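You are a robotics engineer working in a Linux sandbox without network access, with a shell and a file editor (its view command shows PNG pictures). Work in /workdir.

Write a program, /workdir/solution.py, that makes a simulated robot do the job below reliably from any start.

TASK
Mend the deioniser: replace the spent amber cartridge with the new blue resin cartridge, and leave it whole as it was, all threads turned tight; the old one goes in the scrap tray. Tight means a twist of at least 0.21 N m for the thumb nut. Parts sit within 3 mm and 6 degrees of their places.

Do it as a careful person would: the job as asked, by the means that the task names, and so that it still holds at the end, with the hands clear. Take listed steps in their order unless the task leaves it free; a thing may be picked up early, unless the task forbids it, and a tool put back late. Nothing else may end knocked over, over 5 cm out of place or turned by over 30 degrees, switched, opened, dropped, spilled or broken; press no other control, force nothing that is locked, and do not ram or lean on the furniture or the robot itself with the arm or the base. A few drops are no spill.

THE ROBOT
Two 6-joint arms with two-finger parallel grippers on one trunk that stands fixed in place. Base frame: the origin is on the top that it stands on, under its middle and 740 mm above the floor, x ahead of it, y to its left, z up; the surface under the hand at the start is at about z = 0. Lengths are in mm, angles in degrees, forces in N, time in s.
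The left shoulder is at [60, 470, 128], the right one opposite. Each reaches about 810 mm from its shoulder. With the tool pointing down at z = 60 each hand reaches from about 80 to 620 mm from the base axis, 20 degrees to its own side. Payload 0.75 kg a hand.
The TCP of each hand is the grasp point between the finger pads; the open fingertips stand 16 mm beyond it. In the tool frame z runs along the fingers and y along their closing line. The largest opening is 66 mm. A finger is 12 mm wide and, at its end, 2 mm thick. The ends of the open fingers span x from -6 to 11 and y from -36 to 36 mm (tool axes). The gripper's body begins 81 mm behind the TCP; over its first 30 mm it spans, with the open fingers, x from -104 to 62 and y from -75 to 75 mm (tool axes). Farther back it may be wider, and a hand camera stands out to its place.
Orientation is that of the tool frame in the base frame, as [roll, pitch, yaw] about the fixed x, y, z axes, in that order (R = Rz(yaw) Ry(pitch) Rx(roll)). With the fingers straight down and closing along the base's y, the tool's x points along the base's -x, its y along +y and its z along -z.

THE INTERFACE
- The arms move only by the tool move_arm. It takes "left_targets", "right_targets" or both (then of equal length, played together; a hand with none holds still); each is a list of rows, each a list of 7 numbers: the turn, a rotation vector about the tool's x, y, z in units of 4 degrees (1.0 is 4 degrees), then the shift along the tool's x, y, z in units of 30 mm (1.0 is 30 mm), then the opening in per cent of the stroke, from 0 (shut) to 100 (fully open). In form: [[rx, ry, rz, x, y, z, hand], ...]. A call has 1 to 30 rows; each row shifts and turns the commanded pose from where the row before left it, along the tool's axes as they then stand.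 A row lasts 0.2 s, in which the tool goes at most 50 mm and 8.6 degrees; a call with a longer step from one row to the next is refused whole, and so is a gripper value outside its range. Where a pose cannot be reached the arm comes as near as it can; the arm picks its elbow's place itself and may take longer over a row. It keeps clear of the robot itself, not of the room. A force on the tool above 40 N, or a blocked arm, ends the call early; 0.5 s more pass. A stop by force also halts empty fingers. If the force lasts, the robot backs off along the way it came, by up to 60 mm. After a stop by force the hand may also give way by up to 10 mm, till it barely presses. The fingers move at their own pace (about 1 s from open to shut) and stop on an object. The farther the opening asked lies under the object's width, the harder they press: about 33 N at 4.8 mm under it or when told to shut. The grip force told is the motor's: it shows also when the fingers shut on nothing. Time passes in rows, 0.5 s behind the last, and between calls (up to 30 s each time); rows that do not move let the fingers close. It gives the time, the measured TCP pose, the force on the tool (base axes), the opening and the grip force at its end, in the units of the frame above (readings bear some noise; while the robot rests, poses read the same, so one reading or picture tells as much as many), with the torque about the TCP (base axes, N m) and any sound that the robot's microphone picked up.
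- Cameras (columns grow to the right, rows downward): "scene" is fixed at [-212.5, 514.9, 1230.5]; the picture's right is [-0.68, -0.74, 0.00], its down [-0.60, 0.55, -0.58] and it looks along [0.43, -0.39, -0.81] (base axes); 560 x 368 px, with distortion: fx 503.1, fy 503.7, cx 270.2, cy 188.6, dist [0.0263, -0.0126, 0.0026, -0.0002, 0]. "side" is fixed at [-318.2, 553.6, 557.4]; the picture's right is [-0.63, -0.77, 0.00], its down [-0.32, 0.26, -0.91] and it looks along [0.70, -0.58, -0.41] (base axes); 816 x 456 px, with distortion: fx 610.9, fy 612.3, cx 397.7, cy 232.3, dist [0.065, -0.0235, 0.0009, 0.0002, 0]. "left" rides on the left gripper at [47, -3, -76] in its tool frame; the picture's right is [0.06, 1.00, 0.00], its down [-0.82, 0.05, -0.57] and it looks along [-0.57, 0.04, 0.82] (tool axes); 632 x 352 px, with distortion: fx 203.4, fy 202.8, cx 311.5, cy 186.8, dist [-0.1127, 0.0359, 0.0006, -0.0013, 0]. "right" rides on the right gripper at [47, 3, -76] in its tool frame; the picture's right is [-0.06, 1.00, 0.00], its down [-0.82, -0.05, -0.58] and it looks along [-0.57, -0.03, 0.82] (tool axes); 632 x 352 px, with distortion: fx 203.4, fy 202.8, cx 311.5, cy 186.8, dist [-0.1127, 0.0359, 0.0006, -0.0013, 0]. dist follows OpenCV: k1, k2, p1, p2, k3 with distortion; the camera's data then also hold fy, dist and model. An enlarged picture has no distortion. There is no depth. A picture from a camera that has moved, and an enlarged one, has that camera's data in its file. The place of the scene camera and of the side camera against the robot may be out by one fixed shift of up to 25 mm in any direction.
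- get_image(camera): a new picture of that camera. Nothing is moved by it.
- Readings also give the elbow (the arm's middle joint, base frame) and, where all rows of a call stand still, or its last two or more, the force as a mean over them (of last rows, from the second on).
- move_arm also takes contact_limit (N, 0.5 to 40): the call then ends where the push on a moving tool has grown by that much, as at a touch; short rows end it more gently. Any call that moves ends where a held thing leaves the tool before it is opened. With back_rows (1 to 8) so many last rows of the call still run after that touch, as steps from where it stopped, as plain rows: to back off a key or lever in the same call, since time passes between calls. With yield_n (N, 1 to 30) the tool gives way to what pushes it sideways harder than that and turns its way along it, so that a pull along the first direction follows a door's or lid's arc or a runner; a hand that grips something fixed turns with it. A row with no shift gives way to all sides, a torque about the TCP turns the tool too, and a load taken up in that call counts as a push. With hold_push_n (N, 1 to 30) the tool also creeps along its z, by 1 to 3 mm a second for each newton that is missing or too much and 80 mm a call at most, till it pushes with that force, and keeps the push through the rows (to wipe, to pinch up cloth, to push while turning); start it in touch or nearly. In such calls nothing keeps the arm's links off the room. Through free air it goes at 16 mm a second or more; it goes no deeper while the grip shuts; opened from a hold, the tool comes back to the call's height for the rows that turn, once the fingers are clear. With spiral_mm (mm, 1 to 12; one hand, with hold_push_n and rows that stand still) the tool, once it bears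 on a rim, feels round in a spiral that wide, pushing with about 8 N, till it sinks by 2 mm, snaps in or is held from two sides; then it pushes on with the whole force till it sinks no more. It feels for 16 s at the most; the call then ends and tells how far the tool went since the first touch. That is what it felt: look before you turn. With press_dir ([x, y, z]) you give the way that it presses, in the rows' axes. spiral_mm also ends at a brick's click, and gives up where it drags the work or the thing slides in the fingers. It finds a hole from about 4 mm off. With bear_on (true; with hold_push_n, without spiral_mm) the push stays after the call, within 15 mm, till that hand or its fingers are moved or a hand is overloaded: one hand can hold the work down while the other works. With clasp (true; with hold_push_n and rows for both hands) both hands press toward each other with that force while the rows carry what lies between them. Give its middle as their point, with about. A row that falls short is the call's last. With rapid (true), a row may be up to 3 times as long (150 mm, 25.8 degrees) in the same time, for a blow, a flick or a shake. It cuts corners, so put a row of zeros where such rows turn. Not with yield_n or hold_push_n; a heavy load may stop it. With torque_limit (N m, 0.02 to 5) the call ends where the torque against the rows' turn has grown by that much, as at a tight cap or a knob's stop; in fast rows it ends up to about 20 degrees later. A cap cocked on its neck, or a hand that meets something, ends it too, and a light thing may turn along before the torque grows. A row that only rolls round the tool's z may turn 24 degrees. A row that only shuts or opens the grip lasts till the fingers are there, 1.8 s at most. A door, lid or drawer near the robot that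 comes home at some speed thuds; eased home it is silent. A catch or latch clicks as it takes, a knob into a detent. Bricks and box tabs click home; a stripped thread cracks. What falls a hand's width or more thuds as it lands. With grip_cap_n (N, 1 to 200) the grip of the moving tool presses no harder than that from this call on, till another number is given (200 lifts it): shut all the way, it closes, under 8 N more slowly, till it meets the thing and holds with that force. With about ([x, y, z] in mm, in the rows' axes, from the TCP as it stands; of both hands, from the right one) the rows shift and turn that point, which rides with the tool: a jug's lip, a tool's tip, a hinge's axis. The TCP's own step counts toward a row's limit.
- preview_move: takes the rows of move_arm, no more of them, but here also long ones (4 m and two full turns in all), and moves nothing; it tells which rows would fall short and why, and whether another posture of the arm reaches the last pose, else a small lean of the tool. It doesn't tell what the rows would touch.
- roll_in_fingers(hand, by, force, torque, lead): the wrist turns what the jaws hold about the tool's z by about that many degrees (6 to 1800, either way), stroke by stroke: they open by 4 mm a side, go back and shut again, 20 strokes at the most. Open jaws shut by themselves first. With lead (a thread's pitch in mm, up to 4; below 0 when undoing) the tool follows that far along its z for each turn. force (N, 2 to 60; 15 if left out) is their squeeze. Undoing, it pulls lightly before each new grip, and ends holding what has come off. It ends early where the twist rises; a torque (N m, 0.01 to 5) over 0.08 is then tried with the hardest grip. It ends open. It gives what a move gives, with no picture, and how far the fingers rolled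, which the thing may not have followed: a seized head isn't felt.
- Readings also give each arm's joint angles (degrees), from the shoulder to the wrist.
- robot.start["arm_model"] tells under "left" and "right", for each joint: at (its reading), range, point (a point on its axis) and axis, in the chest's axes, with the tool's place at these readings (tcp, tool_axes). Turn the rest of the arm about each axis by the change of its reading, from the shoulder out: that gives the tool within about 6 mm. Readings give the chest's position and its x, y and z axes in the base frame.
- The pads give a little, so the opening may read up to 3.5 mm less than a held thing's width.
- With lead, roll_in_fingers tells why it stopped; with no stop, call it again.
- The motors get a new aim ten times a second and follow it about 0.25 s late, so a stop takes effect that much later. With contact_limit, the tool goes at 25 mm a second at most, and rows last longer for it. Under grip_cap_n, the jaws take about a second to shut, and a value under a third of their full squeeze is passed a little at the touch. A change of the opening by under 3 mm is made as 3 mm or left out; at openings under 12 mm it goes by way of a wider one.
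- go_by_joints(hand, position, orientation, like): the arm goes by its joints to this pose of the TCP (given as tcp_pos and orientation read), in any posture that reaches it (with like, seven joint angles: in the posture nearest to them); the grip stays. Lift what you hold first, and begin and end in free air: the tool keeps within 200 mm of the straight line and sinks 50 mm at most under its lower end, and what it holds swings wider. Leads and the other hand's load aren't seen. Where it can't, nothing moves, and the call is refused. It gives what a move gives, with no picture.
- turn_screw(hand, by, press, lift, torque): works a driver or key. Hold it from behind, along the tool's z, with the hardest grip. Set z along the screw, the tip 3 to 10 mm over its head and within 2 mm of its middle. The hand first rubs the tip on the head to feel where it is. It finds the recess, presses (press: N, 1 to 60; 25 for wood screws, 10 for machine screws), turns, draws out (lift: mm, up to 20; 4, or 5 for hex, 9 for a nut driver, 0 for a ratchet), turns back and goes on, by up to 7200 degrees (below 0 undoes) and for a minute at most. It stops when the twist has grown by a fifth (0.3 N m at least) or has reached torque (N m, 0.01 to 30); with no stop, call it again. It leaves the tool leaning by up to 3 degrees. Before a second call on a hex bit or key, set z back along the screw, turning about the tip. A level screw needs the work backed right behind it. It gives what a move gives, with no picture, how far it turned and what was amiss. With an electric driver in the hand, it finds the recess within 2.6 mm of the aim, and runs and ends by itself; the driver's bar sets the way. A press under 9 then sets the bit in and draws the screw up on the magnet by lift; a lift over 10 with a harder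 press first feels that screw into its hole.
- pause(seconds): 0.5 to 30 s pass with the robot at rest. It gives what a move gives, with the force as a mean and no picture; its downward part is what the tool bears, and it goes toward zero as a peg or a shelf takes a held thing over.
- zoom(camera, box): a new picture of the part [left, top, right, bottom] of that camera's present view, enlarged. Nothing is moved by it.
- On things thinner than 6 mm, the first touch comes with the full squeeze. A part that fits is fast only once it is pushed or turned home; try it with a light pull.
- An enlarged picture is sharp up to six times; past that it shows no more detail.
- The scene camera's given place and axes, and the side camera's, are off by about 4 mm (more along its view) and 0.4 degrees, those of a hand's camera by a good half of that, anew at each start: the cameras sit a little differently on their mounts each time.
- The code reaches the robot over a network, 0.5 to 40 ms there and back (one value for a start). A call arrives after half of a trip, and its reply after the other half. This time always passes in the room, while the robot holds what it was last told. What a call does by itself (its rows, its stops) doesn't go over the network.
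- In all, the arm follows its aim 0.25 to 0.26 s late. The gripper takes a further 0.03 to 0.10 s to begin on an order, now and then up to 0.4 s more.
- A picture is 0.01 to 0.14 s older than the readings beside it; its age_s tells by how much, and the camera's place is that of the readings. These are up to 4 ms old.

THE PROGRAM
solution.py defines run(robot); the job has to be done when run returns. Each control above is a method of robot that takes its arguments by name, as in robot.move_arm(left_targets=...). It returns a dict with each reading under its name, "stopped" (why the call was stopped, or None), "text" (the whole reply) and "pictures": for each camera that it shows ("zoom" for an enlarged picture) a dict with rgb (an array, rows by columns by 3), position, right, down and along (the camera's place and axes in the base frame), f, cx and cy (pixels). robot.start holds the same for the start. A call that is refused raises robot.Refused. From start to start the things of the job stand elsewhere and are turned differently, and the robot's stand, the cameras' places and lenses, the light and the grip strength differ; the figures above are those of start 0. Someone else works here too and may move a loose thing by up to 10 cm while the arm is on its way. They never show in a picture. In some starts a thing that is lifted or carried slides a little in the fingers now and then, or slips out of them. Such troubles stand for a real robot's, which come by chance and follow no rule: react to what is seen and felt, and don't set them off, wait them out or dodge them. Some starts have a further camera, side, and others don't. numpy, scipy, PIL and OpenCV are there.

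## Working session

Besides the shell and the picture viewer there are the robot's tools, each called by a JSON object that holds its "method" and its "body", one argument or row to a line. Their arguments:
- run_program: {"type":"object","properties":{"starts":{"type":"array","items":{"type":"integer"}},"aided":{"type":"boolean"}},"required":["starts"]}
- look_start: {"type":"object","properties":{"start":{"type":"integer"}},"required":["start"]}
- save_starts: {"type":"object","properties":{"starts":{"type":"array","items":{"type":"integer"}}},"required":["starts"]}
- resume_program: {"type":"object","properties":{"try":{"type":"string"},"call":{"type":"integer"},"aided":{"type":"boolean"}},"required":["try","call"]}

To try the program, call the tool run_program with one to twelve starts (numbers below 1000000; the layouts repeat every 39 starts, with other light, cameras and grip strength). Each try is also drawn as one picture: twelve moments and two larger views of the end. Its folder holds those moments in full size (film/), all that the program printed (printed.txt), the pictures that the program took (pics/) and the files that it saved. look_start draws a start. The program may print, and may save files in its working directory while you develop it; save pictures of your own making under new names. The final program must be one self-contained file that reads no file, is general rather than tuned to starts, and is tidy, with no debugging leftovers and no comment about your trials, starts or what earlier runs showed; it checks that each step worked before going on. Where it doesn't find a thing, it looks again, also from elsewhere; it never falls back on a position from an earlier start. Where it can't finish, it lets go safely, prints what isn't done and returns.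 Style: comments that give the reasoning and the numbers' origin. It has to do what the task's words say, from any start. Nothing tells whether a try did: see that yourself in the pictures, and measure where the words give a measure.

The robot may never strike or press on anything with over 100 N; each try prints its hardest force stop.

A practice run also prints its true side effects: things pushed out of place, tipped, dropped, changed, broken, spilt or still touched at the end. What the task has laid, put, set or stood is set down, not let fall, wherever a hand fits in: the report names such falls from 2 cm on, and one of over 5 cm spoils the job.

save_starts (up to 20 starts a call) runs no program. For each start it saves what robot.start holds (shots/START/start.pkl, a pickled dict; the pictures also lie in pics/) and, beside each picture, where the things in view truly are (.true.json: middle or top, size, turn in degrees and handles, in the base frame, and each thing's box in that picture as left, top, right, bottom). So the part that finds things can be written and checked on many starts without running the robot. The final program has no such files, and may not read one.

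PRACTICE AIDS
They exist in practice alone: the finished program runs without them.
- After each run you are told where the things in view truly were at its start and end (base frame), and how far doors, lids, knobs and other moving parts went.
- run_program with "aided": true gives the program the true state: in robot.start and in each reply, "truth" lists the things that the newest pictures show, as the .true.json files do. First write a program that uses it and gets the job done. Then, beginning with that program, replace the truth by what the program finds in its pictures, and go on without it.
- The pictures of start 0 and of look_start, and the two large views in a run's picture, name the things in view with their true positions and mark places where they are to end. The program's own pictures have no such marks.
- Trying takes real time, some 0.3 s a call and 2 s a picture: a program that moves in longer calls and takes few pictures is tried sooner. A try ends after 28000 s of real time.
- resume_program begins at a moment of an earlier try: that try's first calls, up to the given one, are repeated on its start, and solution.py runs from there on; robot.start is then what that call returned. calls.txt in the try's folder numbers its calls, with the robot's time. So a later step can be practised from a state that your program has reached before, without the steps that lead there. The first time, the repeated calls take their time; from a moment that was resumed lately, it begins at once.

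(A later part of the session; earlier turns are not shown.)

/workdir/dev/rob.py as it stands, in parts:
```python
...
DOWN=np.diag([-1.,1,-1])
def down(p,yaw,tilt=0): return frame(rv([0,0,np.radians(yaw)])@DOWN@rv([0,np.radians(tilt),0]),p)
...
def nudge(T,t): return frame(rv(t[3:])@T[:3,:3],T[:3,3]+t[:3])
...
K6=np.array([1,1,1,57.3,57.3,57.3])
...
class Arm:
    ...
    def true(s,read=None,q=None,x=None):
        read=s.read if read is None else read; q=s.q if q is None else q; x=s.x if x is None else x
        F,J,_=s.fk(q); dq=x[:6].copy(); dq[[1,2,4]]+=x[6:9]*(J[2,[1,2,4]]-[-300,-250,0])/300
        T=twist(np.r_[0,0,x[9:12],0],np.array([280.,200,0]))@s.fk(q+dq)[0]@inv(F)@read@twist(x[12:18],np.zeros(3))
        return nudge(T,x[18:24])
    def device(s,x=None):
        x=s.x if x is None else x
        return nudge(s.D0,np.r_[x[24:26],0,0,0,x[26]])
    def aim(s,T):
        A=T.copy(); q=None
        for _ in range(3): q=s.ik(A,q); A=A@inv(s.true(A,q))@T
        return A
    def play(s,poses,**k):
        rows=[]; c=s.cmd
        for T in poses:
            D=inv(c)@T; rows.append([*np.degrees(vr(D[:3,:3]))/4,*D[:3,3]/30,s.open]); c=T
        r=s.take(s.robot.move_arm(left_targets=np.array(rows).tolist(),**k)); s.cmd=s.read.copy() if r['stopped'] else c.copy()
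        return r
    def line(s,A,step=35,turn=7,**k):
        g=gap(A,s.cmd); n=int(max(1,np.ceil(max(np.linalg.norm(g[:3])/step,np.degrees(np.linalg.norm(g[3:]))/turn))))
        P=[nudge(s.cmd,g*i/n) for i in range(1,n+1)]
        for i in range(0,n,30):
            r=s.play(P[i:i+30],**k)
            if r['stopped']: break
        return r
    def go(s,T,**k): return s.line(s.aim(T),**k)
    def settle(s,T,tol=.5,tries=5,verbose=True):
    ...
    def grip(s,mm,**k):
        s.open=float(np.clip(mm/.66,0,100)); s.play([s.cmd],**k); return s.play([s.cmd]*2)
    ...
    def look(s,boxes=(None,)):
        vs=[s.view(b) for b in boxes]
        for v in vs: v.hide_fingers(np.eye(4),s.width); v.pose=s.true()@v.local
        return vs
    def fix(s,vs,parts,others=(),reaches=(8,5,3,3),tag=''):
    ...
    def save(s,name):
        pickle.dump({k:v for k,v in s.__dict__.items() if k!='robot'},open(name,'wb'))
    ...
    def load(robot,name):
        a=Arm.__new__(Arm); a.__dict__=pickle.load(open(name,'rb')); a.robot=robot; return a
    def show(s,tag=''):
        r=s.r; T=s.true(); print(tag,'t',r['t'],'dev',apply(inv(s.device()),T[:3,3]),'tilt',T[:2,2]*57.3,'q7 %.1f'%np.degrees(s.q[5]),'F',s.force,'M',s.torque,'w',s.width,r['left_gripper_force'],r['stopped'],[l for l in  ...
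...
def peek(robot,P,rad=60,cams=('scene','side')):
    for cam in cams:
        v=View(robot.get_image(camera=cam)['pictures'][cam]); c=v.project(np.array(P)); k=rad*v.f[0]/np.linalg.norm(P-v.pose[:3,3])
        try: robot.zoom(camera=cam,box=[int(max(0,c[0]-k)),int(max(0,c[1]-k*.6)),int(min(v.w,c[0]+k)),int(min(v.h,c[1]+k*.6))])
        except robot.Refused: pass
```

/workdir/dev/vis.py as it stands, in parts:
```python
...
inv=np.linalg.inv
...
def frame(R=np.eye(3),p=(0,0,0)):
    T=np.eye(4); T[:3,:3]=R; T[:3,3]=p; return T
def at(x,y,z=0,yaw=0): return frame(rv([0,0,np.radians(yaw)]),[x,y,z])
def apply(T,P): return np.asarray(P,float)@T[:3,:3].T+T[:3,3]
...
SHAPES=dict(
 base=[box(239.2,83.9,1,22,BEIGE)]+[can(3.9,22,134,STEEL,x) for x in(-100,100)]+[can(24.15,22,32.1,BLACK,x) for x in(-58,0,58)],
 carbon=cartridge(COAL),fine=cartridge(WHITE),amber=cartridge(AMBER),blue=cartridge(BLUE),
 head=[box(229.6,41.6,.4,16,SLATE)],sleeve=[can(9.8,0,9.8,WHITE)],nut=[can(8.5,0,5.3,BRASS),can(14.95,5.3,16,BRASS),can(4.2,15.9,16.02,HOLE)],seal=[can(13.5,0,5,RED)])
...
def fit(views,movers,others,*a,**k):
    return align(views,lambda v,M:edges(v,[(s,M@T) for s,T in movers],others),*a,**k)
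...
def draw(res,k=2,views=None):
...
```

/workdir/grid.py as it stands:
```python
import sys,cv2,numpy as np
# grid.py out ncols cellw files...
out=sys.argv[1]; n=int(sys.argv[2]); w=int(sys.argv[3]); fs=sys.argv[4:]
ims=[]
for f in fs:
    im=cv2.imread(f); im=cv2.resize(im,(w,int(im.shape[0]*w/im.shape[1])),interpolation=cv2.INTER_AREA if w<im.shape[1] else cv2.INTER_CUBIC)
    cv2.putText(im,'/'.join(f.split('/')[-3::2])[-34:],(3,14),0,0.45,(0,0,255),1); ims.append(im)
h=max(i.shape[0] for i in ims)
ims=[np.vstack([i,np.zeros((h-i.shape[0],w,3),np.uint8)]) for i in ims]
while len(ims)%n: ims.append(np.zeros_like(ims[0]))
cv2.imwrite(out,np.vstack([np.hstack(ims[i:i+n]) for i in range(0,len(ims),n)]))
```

```bash
cd /workdir; cut -c1-170 runs/010_start0/printed.txt | sed "s/('thumb nut', \[252.*//" | head -50; ls runs/010_start0/pics; python3 grid.py v/g.png 2 700 runs/010_start0/pics/*zoom.png runs/010_start0/pics/*left.png
```

```text
start t 52.2 dev [-98.9    0.41 143.32] tilt [-0.07  0.04] q7 16.0 F [0.4 0.7 3.2] M [ 0.08  0.05 -0.04] w 46.0 0.0 None []
[('deioniser', [277.0, 216.0, 67.0], -105.0, 0), ('thumb nut', [302.0, 313.0, 131.0], -105.0, 0), 
back t 54.2 dev [-97.72  -0.18 141.96] tilt [-0.3  -0.26] q7 -107.2 F [ 1.  -0.6  1.6] M [0.05 0.07 0.05] w 46.0 0.1 None []
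shut t 56.6 dev [-98.01  -0.67 141.77] tilt [-0.38 -0.18] q7 -107.8 F [-1.54  0.95  1.91] M [-0.1  -0.13  0.  ] w 28.8 17.8 None []
roll t 58.4 dev [-100.3     2.09  142.08] tilt [0.32 0.16] q7 31.5 F [4.3 1.5 2.8] M [-0.06 -0.07 -0.08] w 28.6 17.2 None []
[('deioniser', [277.0, 216.0, 67.0], -105.0, 0), ('thumb nut', [302.0, 313.0, 131.0], 31.0, 0), 
roll t 60.1 dev [-100.18   -1.58  142.4 ] tilt [-0.54  0.16] q7 171.4 F [-1.3  1.8  3.5] M [-0.15 -0.03 -0.13] w 28.6 17.4 None []
[('deioniser', [277.0, 216.0, 67.0], -105.0, 0), ('thumb nut', [302.0, 313.0, 132.0], 171.0, 0), 
open t 62.3 dev [-100.03   -1.74  142.5 ] tilt [-0.59  0.08] q7 171.7 F [ 0.82 -0.85  0.14] M [ 0.07 -0.02 -0.01] w 43.6 0.0 None []
back t 65.2 dev [-98.32  -0.63 141.58] tilt [-0.41 -0.11] q7 -106.9 F [ 1.2 -0.7  0.6] M [0.01 0.01 0.08] w 43.6 0.0 None []
shut t 67.5 dev [-98.1   -0.27 141.47] tilt [-0.28 -0.12] q7 -107.2 F [ 1.86 -0.71 -0.37] M [-0.03 -0.03  0.11] w 29.0 18.1 None []
roll t 69.2 dev [-100.11    1.71  141.88] tilt [0.23 0.06] q7 31.8 F [ 2.3  1.6 -0.4] M [-0.25 -0.12 -0.12] w 29.0 17.9 None []
[('deioniser', [277.0, 216.0, 67.0], -105.0, 0), ('thumb nut', [302.0, 313.0, 132.0], -51.0, 0), 
roll t 70.9 dev [-99.95  -0.87 142.51] tilt [-0.61  0.23] q7 171.4 F [-1.   1.4  2.3] M [ 0.   -0.12 -0.1 ] w 29.0 17.6 None []
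[('deioniser', [277.0, 216.0, 67.0], -105.0, 0), ('thumb nut', [302.0, 313.0, 133.0], 89.0, 0), 
open t 72.7 dev [-99.2   -0.99 142.3 ] tilt [-0.44  0.1 ] q7 172.1 F [0.9  0.65 0.95] M [ 0.06  0.06 -0.07] w 44.0 0.0 None []
back t 75.7 dev [-98.15  -0.9  142.09] tilt [-0.42 -0.11] q7 -107.0 F [-1.6  0.5  0.6] M [ 0.   -0.05  0.08] w 44.0 0.1 None []
shut t 77.9 dev [-97.81  -0.62 142.08] tilt [-0.37 -0.18] q7 -107.5 F [-0.51  0.32  0.12] M [-0.19 -0.21 -0.01] w 29.2 18.3 None []
roll t 79.6 dev [-100.31    2.07  142.68] tilt [0.23 0.06] q7 31.6 F [ 4.   0.  -0.4] M [-0.29 -0.15 -0.07] w 29.2 18.6 None []
[('deioniser', [277.0, 216.0, 67.0], -105.0, 0), ('thumb nut', [302.0, 313.0, 133.0], -132.0, 0), 
roll t 81.3 dev [-100.21   -1.57  142.71] tilt [-0.75  0.22] q7 171.2 F [-0.6  1.5  4.1] M [-0.06 -0.06 -0.14] w 29.2 18.7 None []
[('deioniser', [277.0, 216.0, 67.0], -105.0, 0), ('thumb nut', [302.0, 313.0, 134.0], 8.0, 0), 
open t 84.0 dev [-100.08   -1.65  142.71] tilt [-0.75  0.22] q7 171.5 F [ 1.13 -0.65  0.12] M [ 0.06 -0.03 -0.01] w 44.0 0.0 None []
back t 87.0 dev [-97.76  -2.03 142.91] tilt [-0.69  0.06] q7 -107.1 F [-1.3 -0.2 -0.6] M [ 0.01 -0.1   0.07] w 44.0 0.1 None []
shut t 89.4 dev [-97.26  -1.19 142.79] tilt [-0.51 -0.17] q7 -107.6 F [ 1.81 -1.14  0.37] M [ 0.11  0.1  -0.03] w 28.4 18.5 None []
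roll t 91.1 dev [-100.34    2.18  143.28] tilt [0.22 0.16] q7 31.4 F [ 4.7 -0.5  0.2] M [-0.1  -0.24 -0.1 ] w 28.4 18.2 None []
[('deioniser', [277.0, 216.0, 67.0], -104.0, 0), ('thumb nut', [302.0, 313.0, 134.0], 148.0, 0), 
roll t 92.9 dev [-100.45   -2.56  143.74] tilt [-1.05  0.48] q7 171.7 F [-0.7  0.8  1.6] M [-0.06  0.04 -0.11] w 28.4 18.4 None []
[('deioniser', [277.0, 216.0, 67.0], -104.0, 0), ('thumb nut', [302.0, 313.0, 135.0], -71.0, 0), 
open t 94.8 dev [-99.74  -2.18 143.52] tilt [-0.96  0.27] q7 171.8 F [ 1.48 -0.28 -0.09] M [ 0.08  0.04 -0.06] w 43.6 0.0 None []
back t 97.7 dev [-98.56  -1.84 143.61] tilt [-0.75  0.13] q7 -106.9 F [ 0.2 -0.1 -0.2] M [-0.05  0.    0.08] w 43.6 0.0 None []
shut t 99.9 dev [-97.7   -1.52 143.7 ] tilt [-0.56  0.05] q7 -107.5 F [ 2.32 -1.27  0.07] M [-0.05  0.04 -0.02] w 28.8 18.7 None []
roll t 101.8 dev [-100.17    0.24  144.41] tilt [-0.16  0.27] q7 32.1 F [ 2.8 -0.7 -0.7] M [ 0.08  0.07 -0.09] w 28.4 19.3 None []
[('deioniser', [277.0, 216.0, 67.0], -104.0, 0), ('thumb nut', [302.0, 313.0, 135.0], 62.0, 0), 
roll t 103.5 dev [-99.87  -0.86 144.81] tilt [-0.47  0.24] q7 171.4 F [ 3.  -0.3  0.1] M [-0.12 -0.07 -0.09] w 28.4 19.4 None []
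[('deioniser', [277.0, 216.0, 67.0], -104.0, 0), ('thumb nut', [302.0, 313.0, 136.0], -159.0, 0), 
open t 105.4 dev [-99.33  -1.33 144.91] tilt [-0.59  0.23] q7 172.1 F [ 1.79 -0.2  -0.72] M [-0.01 -0.06 -0.07] w 44.4 0.1 None []
back t 108.3 dev [-97.89  -1.97 144.91] tilt [-0.83  0.07] q7 -107.0 F [-0.2  0.6  0.1] M [-0.03  0.05  0.09] w 44.4 0.0 None []
shut t 110.5 dev [-97.71  -1.09 144.89] tilt [-0.57 -0.09] q7 -107.7 F [ 1.36 -1.64  0.15] M [0.1  0.03 0.06] w 29.0 17.7 None []
roll t 112.2 dev [-99.98   1.55 145.19] tilt [0.13 0.17] q7 31.4 F [ 4.1  0.4 -0.2] M [-0.15 -0.09 -0.13] w 29.0 18.2 None []
[('deioniser', [277.0, 216.0, 67.0], -104.0, 0), ('thumb nut', [302.0, 313.0, 136.0], -20.0, 0), 
roll t 114.0 dev [-100.19   -2.08  145.63] tilt [-0.83  0.43] q7 171.5 F [ 1.7 -0.9  1. ] M [-0.07 -0.01 -0.1 ] w 29.0 17.8 None []
[('deioniser', [277.0, 216.0, 67.0], -104.0, 0), ('thumb nut', [302.0, 313.0, 137.0], 120.0, 0), 
open t 115.8 dev [-99.61  -2.35 145.83] tilt [-0.88  0.35] q7 172.3 F [ 0.1   0.79 -0.99] M [-0.01 -0.11 -0.09] w 44.0 0.0 None []
back t 118.7 dev [-98.25  -1.45 145.91] tilt [-0.68  0.06] q7 -106.8 F [-0.1  0.   0.8] M [-0.01  0.06  0.05] w 44.0 0.1 None []
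072_zoom.json
072_zoom.png
073_scene.json
073_scene.png
079_scene.json
079_scene.png
081_scene.json
081_scene.png
089_scene.json
089_scene.png
091_scene.json
091_scene.png
099_scene.json
099_scene.png
101_scene.json
101_scene.png
109_scene.json
109_scene.png
111_scene.json
111_scene.png
119_scene.json
119_scene.png
121_scene.json
121_scene.png
129_scene.json
129_scene.png
131_scene.json
131_scene.png
135_left.json
135_left.png
136_zoom.json
136_zoom.png
137_scene.json
137_scene.png
138_zoom.json
138_zoom.png
139_side.json
139_side.png
140_zoom.json
140_zoom.png
```

View /workdir/v/g.png

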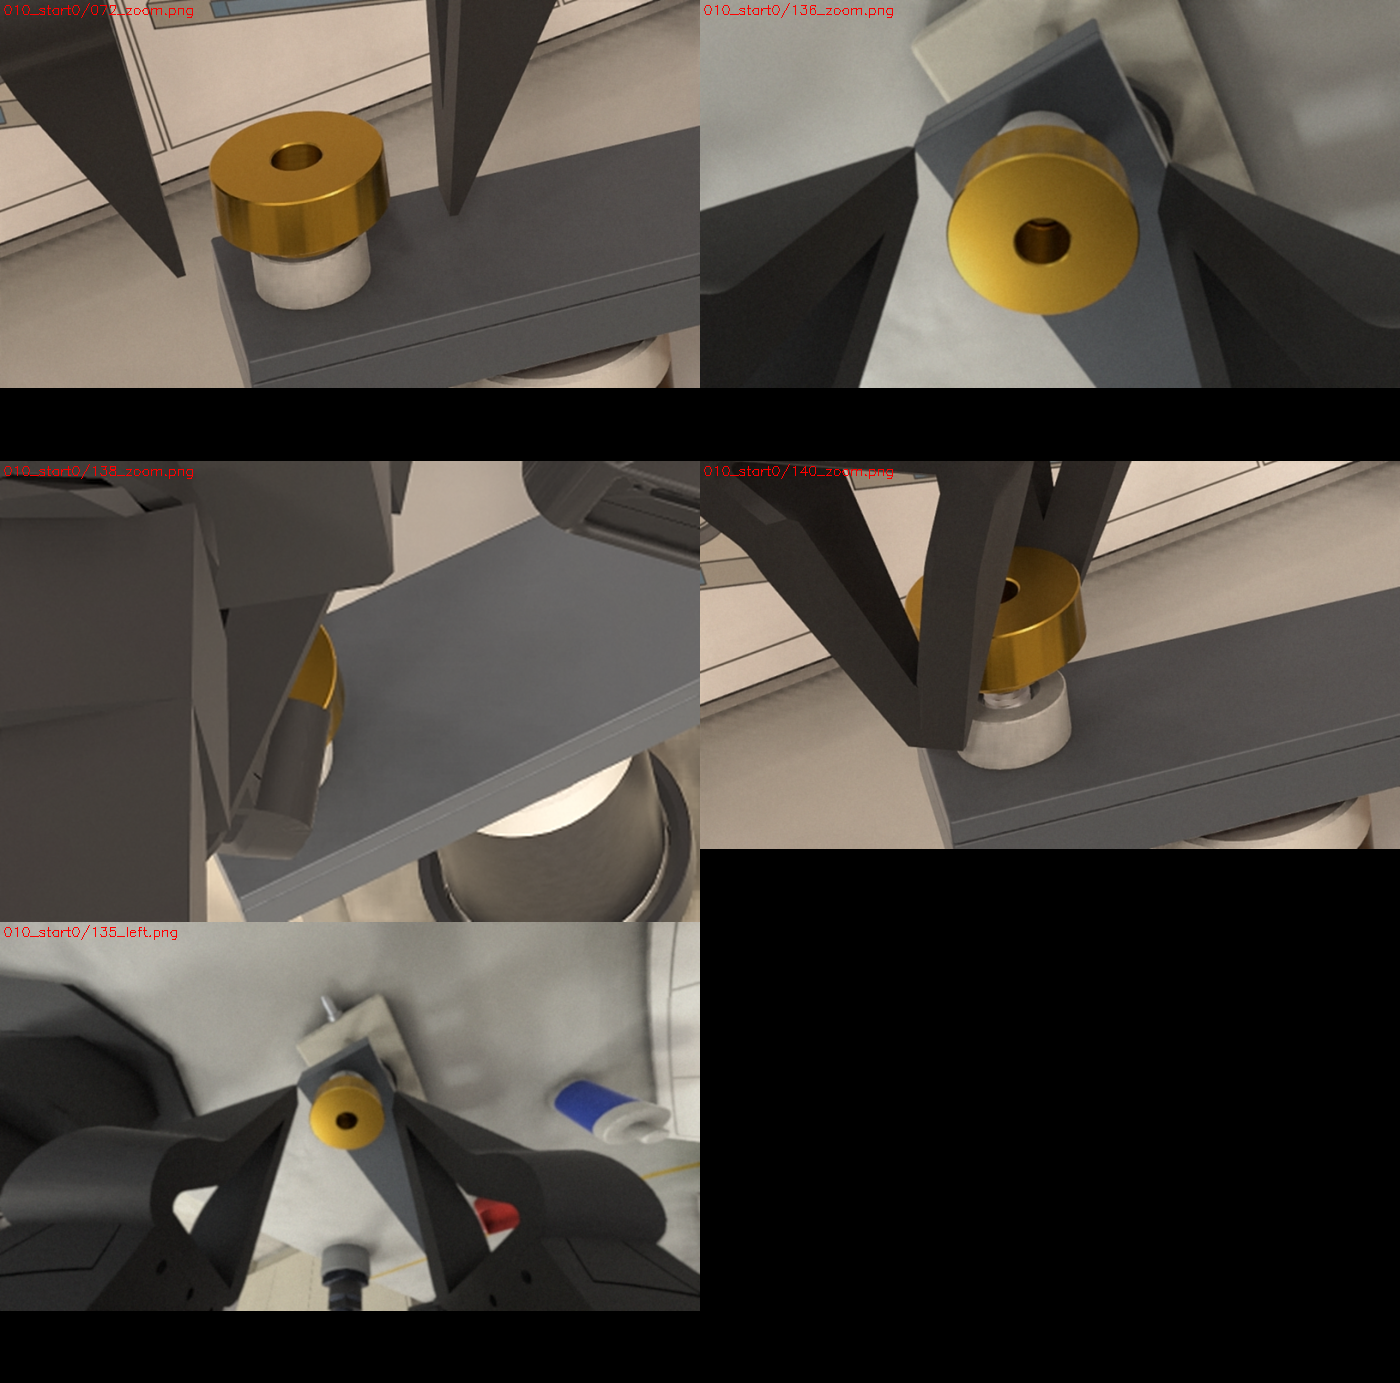

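```bash
cd /workdir; cat >> dev/rob.py <<'E'
def roll(a,deg,dz=0,step=24,**k):
    n=int(np.ceil(abs(deg)/step)); c=a.cmd
    return a.play([c@at(0,0,dz*(i+1)/n,deg*(i+1)/n) for i in range(n)],**k)
def tr(robot,*names):
    r=robot.get_image(camera='scene'); print('   TRUTH',*['%s %s y%d t%d|'%(t['name'][:7],np.array(t.get('centre',t.get('top'))).astype(int),t['yaw'],t['tilt']) for t in r['truth'] if any(n in t['name'] for n in names)])
def up(a,dz,**k): return a.line(nudge(a.cmd,np.array([0,0,dz,0,0,0.])),**k)
E
cat > solution.py <<'E'
import sys; sys.path.insert(0,'/workdir/dev')
from rob import *
def run(robot):
    a=Arm.load(robot,'/workdir/runs/009_start0/arm.pkl')
    roll(a,140-np.degrees(a.q[5]))
    for i in range(14):
        a.grip(0,grip_cap_n=20); p0=a.read[:3,3].copy()
        roll(a,-140,-.49); p1=a.read[:3,3].copy(); roll(a,-140,-.49); p2=a.read[:3,3].copy()
        a.show('roll %d'%i)
        if i>=7:
            tr(robot,'nut','base','head')
            z=a.read[2,3]; up(a,7); a.play([a.cmd]*2); a.show('pull'); tr(robot,'nut','base','head')
            if a.read[2,3]-z>4: break
            up(a,-7)
        a.grip(44); roll(a,280)
        c=(p0*.35+p2*.35+p1*.43)/1.13; e=c-a.read[:3,3]; print('e',e); e[2]=0
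        a.line(nudge(a.cmd,np.r_[e*.6,0,0,0]))
    a.look([None,[200,100,430,230]])
    peek(robot,apply(a.device(),[-100,0,135]))
    up(a,25); a.show('up')
    a.look([None,[200,100,430,230]])
    peek(robot,apply(a.device(),[-100,0,135]))
    a.save('arm.pkl'); print('SAVED',a.r['t'])
E
```

```text
(no output)
```

{"method": "resume_program", "body": {
  "try": "009_start0",
  "call": 62,
  "aided": true
}}

```text
start 0: the program ran to its end; ended at 231 s after 161 calls; force stops 0; side effects: none; picture: runs/011_start0/film.png
truly, at the start (base frame, mm): deioniser base middle [277.0, 216.0, 67.0], turned -105.0 degrees; carbon cartridge middle [292.0, 272.0, 64.0], turned -105.0 degrees; blue resin cartridge middle [445.0, 102.0, 42.0], turned -34.0 degrees; fine filter cartridge middle [262.0, 160.0, 64.0], turned -105.0 degrees; deioniser head middle [277.0, 216.0, 105.0], turned -105.0 degrees; pressure sleeve middle [302.0, 313.0, 118.0], turned -105.0 degrees; pressure sleeve middle [252.0, 119.0, 118.0], turned -105.0 degrees; thumb nut middle [302.0, 313.0, 131.0], turned -105.0 degrees; thumb nut middle [252.0, 119.0, 131.0], turned -105.0 degrees; spent amber cartridge middle [277.0, 216.0, 64.0], turned -105.0 degrees; spent tray top [336.0, -62.0, 4.0], turned -101.0 degrees; sealing ring middle [265.0, -430.0, 16.0], turned -90.0 degrees; sonde body middle [390.0, -430.0, 38.0], turned -90.0 degrees; seal rest middle [265.0, -430.0, 7.0], turned -90.0 degrees; battery middle [298.0, -305.0, 30.0], turned -90.0 degrees; battery middle [252.0, -305.0, 30.0], turned -90.0 degrees
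truly, at the end (base frame, mm): deioniser base middle [277.0, 216.0, 67.0], turned -105.0 degrees; carbon cartridge middle [292.0, 272.0, 64.0], turned -105.0 degrees; blue resin cartridge middle [445.0, 102.0, 42.0], turned -34.0 degrees; fine filter cartridge middle [262.0, 160.0, 64.0], turned -105.0 degrees; deioniser head middle [277.0, 216.0, 105.0], turned -104.0 degrees; pressure sleeve middle [302.0, 313.0, 119.0], turned -104.0 degrees; pressure sleeve middle [252.0, 119.0, 118.0], turned -105.0 degrees; thumb nut middle [302.0, 313.0, 138.0], turned -148.0 degrees; thumb nut middle [252.0, 119.0, 131.0], turned -105.0 degrees; spent amber cartridge middle [277.0, 216.0, 64.0], turned -105.0 degrees; spent tray top [336.0, -62.0, 4.0], turned -101.0 degrees; sealing ring middle [265.0, -430.0, 16.0], turned -90.0 degrees; sonde body middle [390.0, -430.0, 38.0], turned -90.0 degrees; seal rest middle [265.0, -430.0, 7.0], turned -90.0 degrees; battery middle [298.0, -305.0, 30.0], turned -90.0 degrees; battery middle [252.0, -305.0, 30.0], turned -90.0 degrees
t0| deionis [277 216 105] y-104 t0| thumb n [300 314 143] y162 t2| thumb n [252 119 131] y-105 t0|
e [ 0.16 -0.3  -2.13]
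roll 10 t 181.5 dev [-99.53  -0.71 152.41] tilt [-0.61  0.1 ] q7 170.9 F [ 0.5  0.5 -0.4] M [ 0.01 -0.08 -0.09] w 28.4 19.4 None []
   TRUTH deionis [277 216  67] y-105 t0| deionis [277 216 105] y-104 t0| thumb n [302 313 139] y80 t1| thumb n [252 119 131] y-105 t0|
pull t 183.1 dev [-100.19   -1.39  155.04] tilt [-1.03  0.35] q7 171.6 F [ 1.16 -0.26 -3.  ] M [-0.04 -0.09 -0.07] w 28.4 19.1 None []
   TRUTH deionis [277 216  67] y-105 t0| deionis [277 216 105] y-104 t0| thumb n [301 314 141] y81 t1| thumb n [252 119 131] y-105 t0|
e [-0.27 -0.55 -0.6 ]
roll 11 t 195.3 dev [-99.57  -0.61 153.01] tilt [-0.6  0.1] q7 171.1 F [ 0.9 -0.5  1. ] M [-0.01 -0.07 -0.09] w 29.2 18.2 None []
   TRUTH deionis [277 216  67] y-105 t0| deionis [277 216 105] y-104 t0| thumb n [302 313 139] y-1 t1| thumb n [252 119 131] y-105 t0|
pull t 196.9 dev [-100.21   -2.35  156.46] tilt [-1.39  0.39] q7 171.5 F [ 0.09  0.17 -3.14] M [ 0.01 -0.12 -0.01] w 29.2 18.2 None []
   TRUTH deionis [277 216  67] y-105 t0| deionis [277 216 105] y-104 t0| thumb n [300 314 142] y0 t2| thumb n [252 119 131] y-105 t0|
e [-0.16 -0.31 -1.1 ]
roll 12 t 208.8 dev [-99.89  -0.62 154.22] tilt [-0.6  0.1] q7 171.1 F [ 0.9  0.5 -0.8] M [-0.1  -0.11 -0.04] w 29.2 18.2 None []
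   TRUTH deionis [277 216  67] y-105 t0| deionis [277 216 105] y-104 t0| thumb n [302 313 139] y-82 t1| thumb n [252 119 131] y-105 t0|
pull t 210.4 dev [-100.11   -1.8   157.05] tilt [-1.11  0.41] q7 171.6 F [ 1.19 -0.32 -3.14] M [-0.06 -0.1  -0.09] w 29.2 18.7 None []
   TRUTH deionis [277 216  67] y-105 t0| deionis [277 216 105] y-104 t0| thumb n [301 314 142] y-81 t1| thumb n [252 119 131] y-105 t0|
e [-0.09  0.45 -1.13]
roll 13 t 222.5 dev [-99.76  -0.68 155.21] tilt [-0.74  0.09] q7 171.4 F [ 0.7  0.4 -1.2] M [-0.11 -0.09 -0.05] w 28.4 17.9 None []
   TRUTH deionis [277 216  67] y-105 t0| deionis [277 216 105] y-104 t0| thumb n [302 313 139] y-162 t1| thumb n [252 119 131] y-105 t0|
pull t 224.2 dev [-100.56   -2.13  158.48] tilt [-1.19  0.62] q7 171.7 F [ 0.25  0.56 -3.06] M [-0.09 -0.03 -0.06] w 28.4 17.7 None []
   TRUTH deionis [277 216  67] y-105 t0| deionis [277 216 105] y-104 t0| thumb n [301 314 142] y-162 t1| thumb n [252 119 131] y-105 t0|
e [ 0.61 -0.61 -0.5 ]
up t 231.4 dev [-100.13   -2.35  174.28] tilt [-1.35  0.57] q7 -107.7 F [-0.1 -0.9 -2.2] M [ 0.   -0.1   0.01] w 44.4 0.1 None []
SAVED 231.4
```

```bash
cd /workdir; d=$(ls -d runs/* | tail -1); echo $d; cut -c1-170 $d/printed.txt | head -40; python3 grid.py v/g.png 3 520 $(ls $d/pics/*zoom.png | tail -6)
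```

```text
runs/011_start0
roll 0 t 60.2 dev [-100.18   -1.59  142.4 ] tilt [-0.59  0.08] q7 171.7 F [-1.2  2.   3.9] M [-0.11  0.   -0.14] w 28.6 17.4 None []
e [0.83 1.06 0.96]
roll 1 t 72.2 dev [-100.2    -1.16  142.11] tilt [-0.75  0.22] q7 171.4 F [-1.2  1.4 -0.1] M [-0.05 -0.07 -0.15] w 29.0 17.9 None []
e [ 1.06 -0.71 -0.53]
roll 2 t 83.6 dev [-99.86  -0.46 142.61] tilt [-0.67  0.15] q7 171.5 F [-0.4  0.7 -0.6] M [-0.09 -0.05 -0.12] w 29.2 18.1 None []
e [ 1.2   0.57 -0.63]
roll 3 t 94.7 dev [-100.02   -1.02  143.32] tilt [-0.82  0.14] q7 171.3 F [-2.1  1.9  2.5] M [-0.09  0.   -0.13] w 28.4 18.4 None []
e [ 1.12 -0.67 -0.4 ]
roll 4 t 106.7 dev [-99.75  -0.54 144.53] tilt [-0.97  0.28] q7 171.2 F [-1.2  0.6 -0.6] M [-0.06 -0.02 -0.14] w 28.8 17.8 None []
e [-0.05  0.6  -0.46]
roll 5 t 118.0 dev [-99.41   0.57 145.5 ] tilt [-0.75  0.08] q7 171.3 F [ 1.1  0.  -1.7] M [-0.13 -0.02 -0.13] w 29.2 18.3 None []
e [-0.55 -0.18 -0.54]
roll 6 t 129.3 dev [-99.31   0.18 146.21] tilt [-0.81  0.  ] q7 171.0 F [ 0.9  0.1 -2.2] M [-0.18  0.02 -0.08] w 28.4 17.8 None []
e [ 0.37 -0.43 -0.51]
roll 7 t 140.8 dev [-99.53   0.12 147.22] tilt [-0.82  0.15] q7 171.2 F [ 1.2 -1.3 -2.3] M [-0.14 -0.08 -0.06] w 28.4 19.6 None []
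   TRUTH deionis [277 216  67] y-105 t0| deionis [277 216 105] y-104 t0| thumb n [302 313 139] y-37 t1| thumb n [252 119 131] y-105 t0|
pull t 142.4 dev [-99.89  -1.41 151.28] tilt [-1.47  0.59] q7 171.8 F [-0.99  1.13 -3.41] M [-0.12 -0.04 -0.07] w 28.4 19.5 None []
   TRUTH deionis [277 216  67] y-105 t0| deionis [277 216 105] y-104 t0| thumb n [300 314 143] y-37 t2| thumb n [252 119 131] y-105 t0|
e [-1.05  1.13 -2.81]
roll 8 t 154.3 dev [-99.87  -0.17 149.03] tilt [-0.75  0.23] q7 171.3 F [-0.9  1.  -1.3] M [-0.13 -0.03 -0.04] w 29.2 19.9 None []
   TRUTH deionis [277 216  67] y-105 t0| deionis [277 216 105] y-104 t0| thumb n [302 313 139] y-119 t1| thumb n [252 119 131] y-105 t0|
pull t 155.9 dev [-100.09   -2.18  152.48] tilt [-1.48  0.6 ] q7 171.6 F [ 1.   -0.52 -3.4 ] M [-0.02 -0.09 -0.11] w 29.2 18.6 None []
   TRUTH deionis [277 216  67] y-105 t0| deionis [277 216 105] y-104 t0| thumb n [300 314 142] y-119 t2| thumb n [252 119 131] y-105 t0|
e [-0.48  0.48 -1.13]
roll 9 t 168.0 dev [-99.62  -0.32 150.22] tilt [-0.75  0.22] q7 171.5 F [ 2.6 -1.3 -1.1] M [-0.08 -0.04 -0.09] w 29.2 18.5 None []
   TRUTH deionis [277 216  67] y-105 t0| deionis [277 216 105] y-104 t0| thumb n [302 313 139] y162 t1| thumb n [252 119 131] y-105 t0|
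pull t 169.7 dev [-100.55   -2.92  154.17] tilt [-1.4   0.53] q7 171.6 F [ 0.16 -0.09 -3.3 ] M [ 0.   -0.08 -0.09] w 29.2 18.6 None []
   TRUTH deionis [277 216  67] y-105 t0| deionis [277 216 105] y-104 t0| thumb n [300 314 143] y162 t2| thumb n [252 119 131] y-105 t0|
e [ 0.16 -0.3  -2.13]
roll 10 t 181.5 dev [-99.53  -0.71 152.41] tilt [-0.61  0.1 ] q7 170.9 F [ 0.5  0.5 -0.4] M [ 0.01 -0.08 -0.09] w 28.4 19.4 None []
   TRUTH deionis [277 216  67] y-105 t0| deionis [277 216 105] y-104 t0| thumb n [302 313 139] y80 t1| thumb n [252 119 131] y-105 t0|
pull t 183.1 dev [-100.19   -1.39  155.04] tilt [-1.03  0.35] q7 171.6 F [ 1.16 -0.26 -3.  ] M [-0.04 -0.09 -0.07] w 28.4 19.1 None []
   TRUTH deionis [277 216  67] y-105 t0| deionis [277 216 105] y-104 t0| thumb n [301 314 141] y81 t1| thumb n [252 119 131] y-105 t0|
e [-0.27 -0.55 -0.6 ]
roll 11 t 195.3 dev [-99.57  -0.61 153.01] tilt [-0.6  0.1] q7 171.1 F [ 0.9 -0.5  1. ] M [-0.01 -0.07 -0.09] w 29.2 18.2 None []
   TRUTH deionis [277 216  67] y-105 t0| deionis [277 216 105] y-104 t0| thumb n [302 313 139] y-1 t1| thumb n [252 119 131] y-105 t0|
pull t 196.9 dev [-100.21   -2.35  156.46] tilt [-1.39  0.39] q7 171.5 F [ 0.09  0.17 -3.14] M [ 0.01 -0.12 -0.01] w 29.2 18.2 None []
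   TRUTH deionis [277 216  67] y-105 t0| deionis [277 216 105] y-104 t0| thumb n [300 314 142] y0 t2| thumb n [252 119 131] y-105 t0|
e [-0.16 -0.31 -1.1 ]
roll 12 t 208.8 dev [-99.89  -0.62 154.22] tilt [-0.6  0.1] q7 171.1 F [ 0.9  0.5 -0.8] M [-0.1  -0.11 -0.04] w 29.2 18.2 None []
```

View /workdir/v/g.png

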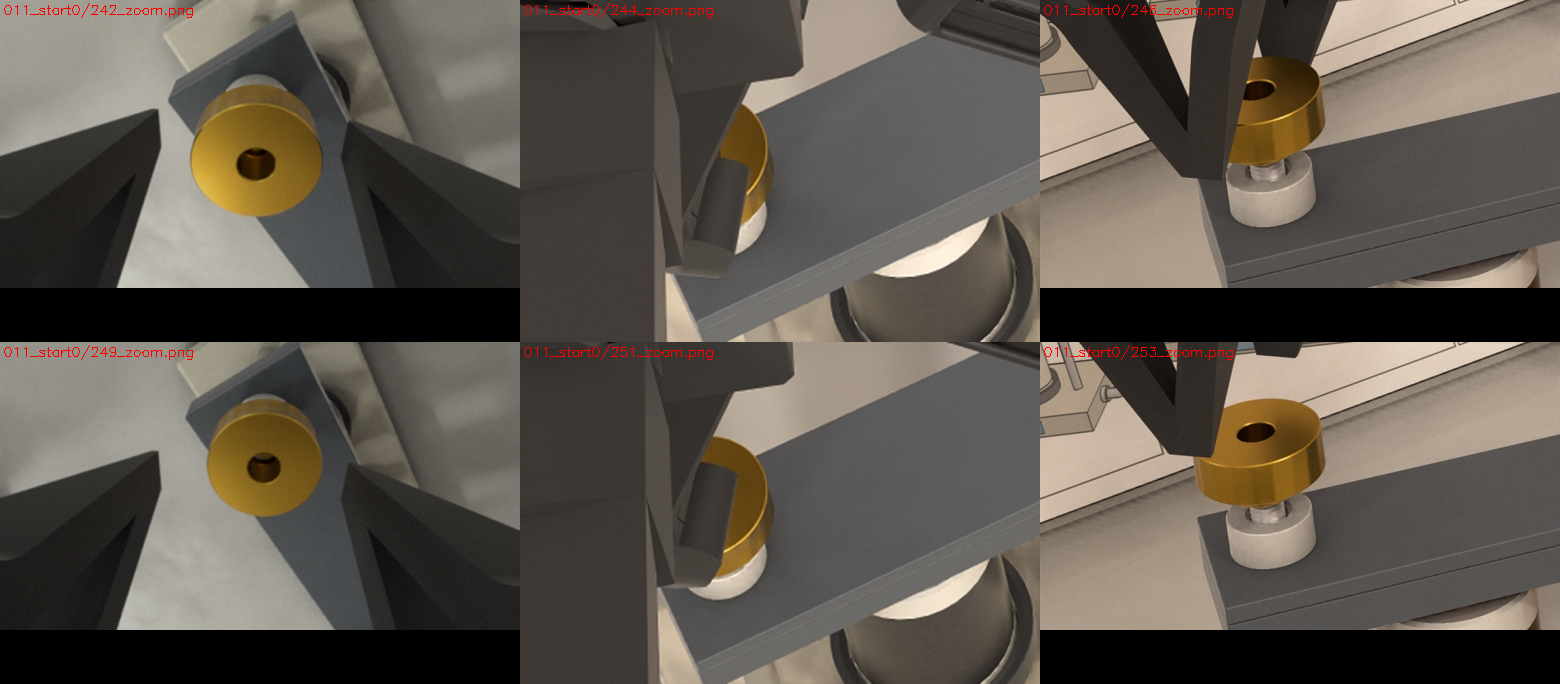

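```bash
cd /workdir; tail -3 runs/011_start0/calls.txt; cat >> dev/rob.py <<'E'
def locate(a,vs,solids,T,others=(),sig=(4,4,.5,.3,.3,.01),reaches=(12,8,5,3,3),tag='',axes=np.eye(3)):
    r=fit(vs,[(solids,T)],others,T[:3,3],np.array(sig,float),reaches,axes); print('locate',tag,r['x']*K6,'sc %.2f %d'%(r['score'],r['n']),np.sqrt(np.diag(r['cov']))*K6)
    a.nfix=getattr(a,'nfix',0)+1; cv2.imwrite('fix%02d.jpg'%a.nfix,np.hstack([i[:700] for i in draw(r)]))
    return r['M']@T
def lead(a,T,**k): return a.line(nudge(a.aim(T),a.lead),**k)
def hop(a,T,z=215):
    t=a.true(); t[2,3]=max(z,t[2,3]); a.go(t); t=T.copy(); t[2,3]=max(z,t[2,3]); a.go(t); a.go(T)
def unscrew(a,n=9):
    for i in range(n):
        roll(a,140-0 if 0 else (140+np.degrees(a.q[5])*0) *0+1e-3) if 0 else None
        a.grip(0,grip_cap_n=20); p0=a.read[:3,3].copy()
        roll(a,-140,-.49); p1=a.read[:3,3].copy(); roll(a,-140,-.49); p2=a.read[:3,3].copy()
        if i==n-1: break
        a.grip(44); roll(a,280)
        c=(p0*.35+p2*.35+p1*.43)/1.13; e=c-a.read[:3,3]; print('e',e); e[2]=0
        a.line(nudge(a.cmd,np.r_[e*.6,0,0,0]))
E
cat > solution.py <<'E'
import sys; sys.path.insert(0,'/workdir/dev')
from rob import *
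Z=[200,100,430,230]
def run(robot):
    a=Arm.load(robot,'/workdir/runs/011_start0/arm.pkl'); yaw=-15; S=SHAPES
    parts=device(np.eye(4)); dv=lambda x,y,z: apply(a.device(),[x,y,z])
    def put(xy,z,tag):
        hop(a,down([*xy,z+15],yaw)); a.settle(down([*xy,z+8],yaw),tries=1,verbose=False)
        lead(a,down([*xy,z+2],yaw)); a.show('low'); lead(a,down([*xy,z-6],yaw),step=1,contact_limit=4); a.show('touch'); tr(robot,tag)
        a.grip(a.width+14); up(a,40); tr(robot,tag)
    a.settle(down(dv(-100,0,170),yaw),verbose=False); lead(a,down(dv(-100,0,150.5),yaw)); a.grip(0,grip_cap_n=20); a.show('nut')
    up(a,30); a.show('lifted'); vs=a.look([None,Z]); tr(robot,'nut')
    N=locate(a,vs,S['nut'],a.true()@at(0,0,20)@frame(DOWN),sig=(3,2,3,3,3,.01),tag='held nut'); print(inv(a.true())@N)
    put((400,330),20,'nut')
    del parts[7]
    a.grip(40); hop(a,down(dv(-100,0,160),yaw)); a.settle(down(dv(-100,0,155),yaw),verbose=False); a.fix(a.look([None,Z]),parts)
    lead(a,down(dv(-100,0,132),yaw)); a.show('at sleeve'); peek(robot,dv(-100,0,125),cams=('side',)); a.grip(0,grip_cap_n=15); a.show('sleeve')
    up(a,35); a.show('lifted'); vs=a.look([None,Z]); tr(robot,'sleeve'); peek(robot,dv(-100,0,125),cams=('side',))
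    put((400,270),19,'sleeve')
    del parts[5]
    a.grip(46); hop(a,down(dv(100,0,175),yaw)); a.play([a.cmd]*2); a.fix(a.look([None]),parts)
    roll(a,np.degrees(a.q[5])+107); a.settle(a.true()@at(0,0,8) if 0 else frame(down([0,0,0],np.degrees(np.arctan2(a.true()[0,1]*-1,a.true()[1,1])))[:3,:3],dv(100,0,165)),verbose=False); a.show('over nut 2')
    a.fix(a.look([None,Z]),parts); T=a.true(); T[:3,3]=dv(100,0,143); lead(a,T); a.show('at nut 2')
    unscrew(a); a.show('undone'); up(a,30); a.show('lifted'); tr(robot,'nut','base')
    roll(a,140); put((400,210),20,'nut')
    parts.pop()
    a.grip(40); hop(a,down(dv(100,0,160),yaw)); a.settle(down(dv(100,0,155),yaw),verbose=False); a.fix(a.look([None,Z]),parts)
    lead(a,down(dv(100,0,132),yaw)); a.grip(0,grip_cap_n=15); a.show('sleeve')
    up(a,35); put((345,150),19,'sleeve')
    parts.pop()
    a.grip(62); hop(a,down(dv(0,0,160),yaw-90)); a.settle(down(dv(0,0,150),yaw-90),verbose=False); a.fix(a.look([None]),parts)
    a.save('arm.pkl'); print('SAVED',a.r['t'])
E
```

```text
221 231.4 s zoom
222 231.4 s get_image
223 231.5 s zoom
```

{"method": "resume_program", "body": {
  "try": "011_start0",
  "call": 223,
  "aided": true
}}

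```text
start 0: the program ran to its end; ended at 448 s after 197 calls; force stops 0; side effects: none; picture: runs/012_start0/film.png
truly, at the start (base frame, mm): deioniser base middle [277.0, 216.0, 67.0], turned -105.0 degrees; carbon cartridge middle [292.0, 272.0, 64.0], turned -105.0 degrees; blue resin cartridge middle [445.0, 102.0, 42.0], turned -34.0 degrees; fine filter cartridge middle [262.0, 160.0, 64.0], turned -105.0 degrees; deioniser head middle [277.0, 216.0, 105.0], turned -105.0 degrees; pressure sleeve middle [302.0, 313.0, 118.0], turned -105.0 degrees; pressure sleeve middle [252.0, 119.0, 118.0], turned -105.0 degrees; thumb nut middle [302.0, 313.0, 131.0], turned -105.0 degrees; thumb nut middle [252.0, 119.0, 131.0], turned -105.0 degrees; spent amber cartridge middle [277.0, 216.0, 64.0], turned -105.0 degrees; spent tray top [336.0, -62.0, 4.0], turned -101.0 degrees; sealing ring middle [265.0, -430.0, 16.0], turned -90.0 degrees; sonde body middle [390.0, -430.0, 38.0], turned -90.0 degrees; seal rest middle [265.0, -430.0, 7.0], turned -90.0 degrees; battery middle [298.0, -305.0, 30.0], turned -90.0 degrees; battery middle [252.0, -305.0, 30.0], turned -90.0 degrees
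truly, at the end (base frame, mm): deioniser base middle [277.0, 216.0, 67.0], turned -105.0 degrees; carbon cartridge middle [291.0, 272.0, 64.0], turned -105.0 degrees; blue resin cartridge middle [445.0, 102.0, 42.0], turned -34.0 degrees; fine filter cartridge middle [262.0, 160.0, 64.0], turned -105.0 degrees; deioniser head middle [277.0, 216.0, 105.0], turned -105.0 degrees; pressure sleeve middle [400.0, 268.0, 5.0], turned -105.0 degrees; pressure sleeve middle [346.0, 147.0, 5.0], turned -104.0 degrees; thumb nut middle [402.0, 326.0, 8.0], turned -149.0 degrees; thumb nut middle [401.0, 207.0, 8.0], turned 113.0 degrees; spent amber cartridge middle [277.0, 216.0, 64.0], turned -105.0 degrees; spent tray top [336.0, -62.0, 4.0], turned -101.0 degrees; sealing ring middle [265.0, -430.0, 16.0], turned -90.0 degrees; scrap tray middle [336.0, -62.0, 12.0], turned -101.0 degrees; sonde body middle [390.0, -430.0, 38.0], turned -90.0 degrees; seal rest middle [265.0, -430.0, 7.0], turned -90.0 degrees; leaflet middle [609.0, 164.0, 133.0], turned -90.0 degrees
[ 0.7   0.3   0.24  0.04 -0.08  0.04] sc 0.80 391 [0.2  0.15 0.34 0.2  0.17 0.12]
at nut 2 t 299.6 dev [102.03  -0.81 145.31] tilt [-0.13 -0.16] q7 -106.3 F [-0.8  0.4  1.7] M [0.08 0.   0.05] w 45.8 0.0 None []
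e [ 0.24 -1.84  1.26]
e [ 0.54 -0.61 -0.07]
e [ 0.13 -0.91 -0.36]
e [-0.15 -0.67 -0.44]
e [ 0.45  0.02 -0.43]
e [ 0.03 -0.46 -0.39]
e [ 0.07  0.39 -0.87]
e [ 0.23 -0.55 -0.33]
undone t 395.5 dev [100.03  -0.77 149.18] tilt [-0.49  0.81] q7 173.3 F [ 0.4 -0.9  0.6] M [-0.03  0.05 -0.06] w 29.0 18.2 None []
lifted t 396.2 dev [ 98.52  -2.17 170.96] tilt [-0.94  1.7 ] q7 173.8 F [ 1.   0.5 -4.4] M [-0.06  0.02 -0.07] w 29.0 17.6 None []
   TRUTH deionis [277 216  67] y-105 t0| thumb n [402 326   8] y-149 t0| thumb n [251 121 161] y-118 t2|
low t 404.9 dev [-22.35 123.73  23.87] tilt [-0.   -0.13] q7 20.7 F [0.7 0.5 1.8] M [ 0.07  0.02 -0.13] w 29.2 18.6 None []
touch t 407.0 dev [-22.19 123.97  18.97] tilt [-0.1  -0.11] q7 20.8 F [ 0.9 -1.8 -1.6] M [-0.01 -0.06  0.02] w 29.2 18.1 stopped in row 8 (left hand): the force on the tool changed by as much as was asked; the commanded pose now lies on the row's line, as far along as the tool got ["stopped in row 8 (left hand): the force on the tool changed by as much as was asked; the commanded pose now lies on the row's line, as far along as the tool got"]
   TRUTH thumb n [402 326   8] y-149 t0| thumb n [401 207   9] y113 t1|
   TRUTH thumb n [402 326   8] y-149 t0| thumb n [401 207   8] y113 t0|
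fix  [-0.11 -0.15  0.38  0.05  0.01 -0.01] sc 0.66 356 [0.2  0.18 0.38 0.13 0.14 0.09]
sleeve t 422.4 dev [100.62  -0.14 131.27] tilt [-0.2   0.23] q7 44.7 F [0.66 0.23 3.48] M [ 0.03 -0.07  0.  ] w 18.8 12.5 None []
low t 429.2 dev [49.14 84.57 21.03] tilt [-0.28  0.24] q7 31.7 F [ 1.3 -0.8  2.4] M [-0.01  0.04 -0.07] w 18.8 12.4 None []
touch t 430.7 dev [49.23 84.7  18.93] tilt [-0.28  0.24] q7 31.7 F [ 0.2 -0.4  0.3] M [ 0.    0.08 -0.01] w 18.8 12.7 stopped in row 5 (left hand): the force on the tool changed by as much as was asked; the commanded pose now lies on the row's line, as far along as the tool got ["stopped in row 5 (left hand): the force on the tool changed by as much as was asked; the commanded pose now lies on the row's line, as far along as the tool got"]
   TRUTH pressur [400 268   5] y-105 t0| pressur [346 147   5] y-103 t0|
   TRUTH pressur [400 268   5] y-105 t0| pressur [346 147   5] y-104 t0|
fix  [-0.05  0.05 -0.07  0.02 -0.01 -0.06] sc 0.97 151 [0.28 0.48 0.42 0.18 0.18 0.13]
SAVED 448.0
```

```bash
cd /workdir; d=$(ls -d runs/* | tail -1); echo $d; cut -c1-190 $d/printed.txt | grep -v '^e ' | head -32; python3 grid.py v/g.png 2 780 $d/fix*.jpg $(ls $d/pics/*zoom.png | tail -7 | head -4)
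```

```text
runs/012_start0
nut t 244.9 dev [-99.59  -0.49 150.18] tilt [-0.05 -0.05] q7 16.1 F [-1.06  2.02  2.75] M [-0.12 -0.11 -0.01] w 29.2 18.8 None []
lifted t 245.6 dev [-100.55   -2.54  171.3 ] tilt [-1.43  0.9 ] q7 16.1 F [ 0.9  0.3 -3.2] M [ 0.03 -0.06 -0.03] w 29.2 18.5 None []
   TRUTH thumb n [300 314 160] y-149 t2| thumb n [252 119 131] y-105 t0|
locate held nut [ 0.53  0.01  0.42 -0.21 -0.88 -0.  ] sc 0.68 127 [0.4  0.27 0.47 1.19 0.83 0.01]
[[-1.    0.    0.02 -0.49]
 [ 0.    1.   -0.    0.15]
 [-0.02 -0.   -1.   19.56]
 [ 0.    0.    0.    1.  ]]
low t 252.1 dev [-137.65   94.09   22.91] tilt [-0.2  -0.14] q7 5.3 F [1.5 0.3 2.2] M [ 0.01  0.08 -0.05] w 29.2 18.3 None []
touch t 253.7 dev [-137.6    94.01   20.5 ] tilt [-0.2  -0.14] q7 5.3 F [-0.5  0.1  3.4] M [-0.06 -0.03 -0.04] w 29.2 18.9 stopped in row 5 (left hand): the force on the tool changed by as m
   TRUTH thumb n [402 326   8] y-149 t0| thumb n [252 119 131] y-105 t0|
   TRUTH thumb n [402 326   8] y-149 t0| thumb n [252 119 131] y-105 t0|
fix  [-0.04  0.12  0.2  -0.01 -0.02 -0.  ] sc 0.65 327 [0.23 0.15 0.4  0.13 0.15 0.1 ]
at sleeve t 267.4 dev [-99.58   0.   131.88] tilt [-0.28 -0.01] q7 15.9 F [0.2 0.7 4.3] M [ 0.05  0.03 -0.02] w 40.2 0.0 None []
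sleeve t 271.1 dev [-100.51    1.19  131.56] tilt [ 0.23 -0.06] q7 15.9 F [ 1.96 -0.11  7.26] M [ 0.13  0.19 -0.09] w 18.8 15.1 None []
lifted t 271.8 dev [-101.19   -3.34  157.59] tilt [-1.1   0.68] q7 16.0 F [-0.4  0.2 -2.3] M [ 0.01 -0.06 -0.05] w 18.8 15.5 None []
   TRUTH pressur [298 315 144] y-105 t1| pressur [252 118 118] y-105 t0|
low t 278.2 dev [-80.92 108.44  21.36] tilt [-0.09  0.08] q7 13.7 F [1.1 0.1 1.8] M [ 0.05  0.04 -0.09] w 18.8 15.8 None []
touch t 279.8 dev [-80.87 107.93  19.14] tilt [-0.03 -0.05] q7 13.6 F [-0.5  0.5  0.7] M [ 0.01 -0.09  0.02] w 18.8 15.8 stopped in row 5 (left hand): the force on the tool changed by as muc
   TRUTH pressur [400 268   5] y-105 t1| pressur [252 118 118] y-105 t0|
   TRUTH pressur [400 268   5] y-105 t0| pressur [252 118 118] y-105 t0|
fix  [ 0.09  0.1   0.16  0.02 -0.03  0.02] sc 0.74 216 [0.41 0.31 0.69 0.17 0.17 0.11]
over nut 2 t 298.7 dev [101.2   -0.83 164.56] tilt [-0.07 -0.02] q7 -106.3 F [-0.5  0.6  0.4] M [-0.04 -0.13 -0.08] w 45.8 0.0 None []
fix  [ 0.7   0.3   0.24  0.04 -0.08  0.04] sc 0.80 391 [0.2  0.15 0.34 0.2  0.17 0.12]
at nut 2 t 299.6 dev [102.03  -0.81 145.31] tilt [-0.13 -0.16] q7 -106.3 F [-0.8  0.4  1.7] M [0.08 0.   0.05] w 45.8 0.0 None []
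undone t 395.5 dev [100.03  -0.77 149.18] tilt [-0.49  0.81] q7 173.3 F [ 0.4 -0.9  0.6] M [-0.03  0.05 -0.06] w 29.0 18.2 None []
lifted t 396.2 dev [ 98.52  -2.17 170.96] tilt [-0.94  1.7 ] q7 173.8 F [ 1.   0.5 -4.4] M [-0.06  0.02 -0.07] w 29.0 17.6 None []
   TRUTH deionis [277 216  67] y-105 t0| thumb n [402 326   8] y-149 t0| thumb n [251 121 161] y-118 t2|
low t 404.9 dev [-22.35 123.73  23.87] tilt [-0.   -0.13] q7 20.7 F [0.7 0.5 1.8] M [ 0.07  0.02 -0.13] w 29.2 18.6 None []
touch t 407.0 dev [-22.19 123.97  18.97] tilt [-0.1  -0.11] q7 20.8 F [ 0.9 -1.8 -1.6] M [-0.01 -0.06  0.02] w 29.2 18.1 stopped in row 8 (left hand): the force on the tool changed by as muc
   TRUTH thumb n [402 326   8] y-149 t0| thumb n [401 207   9] y113 t1|
   TRUTH thumb n [402 326   8] y-149 t0| thumb n [401 207   8] y113 t0|
```

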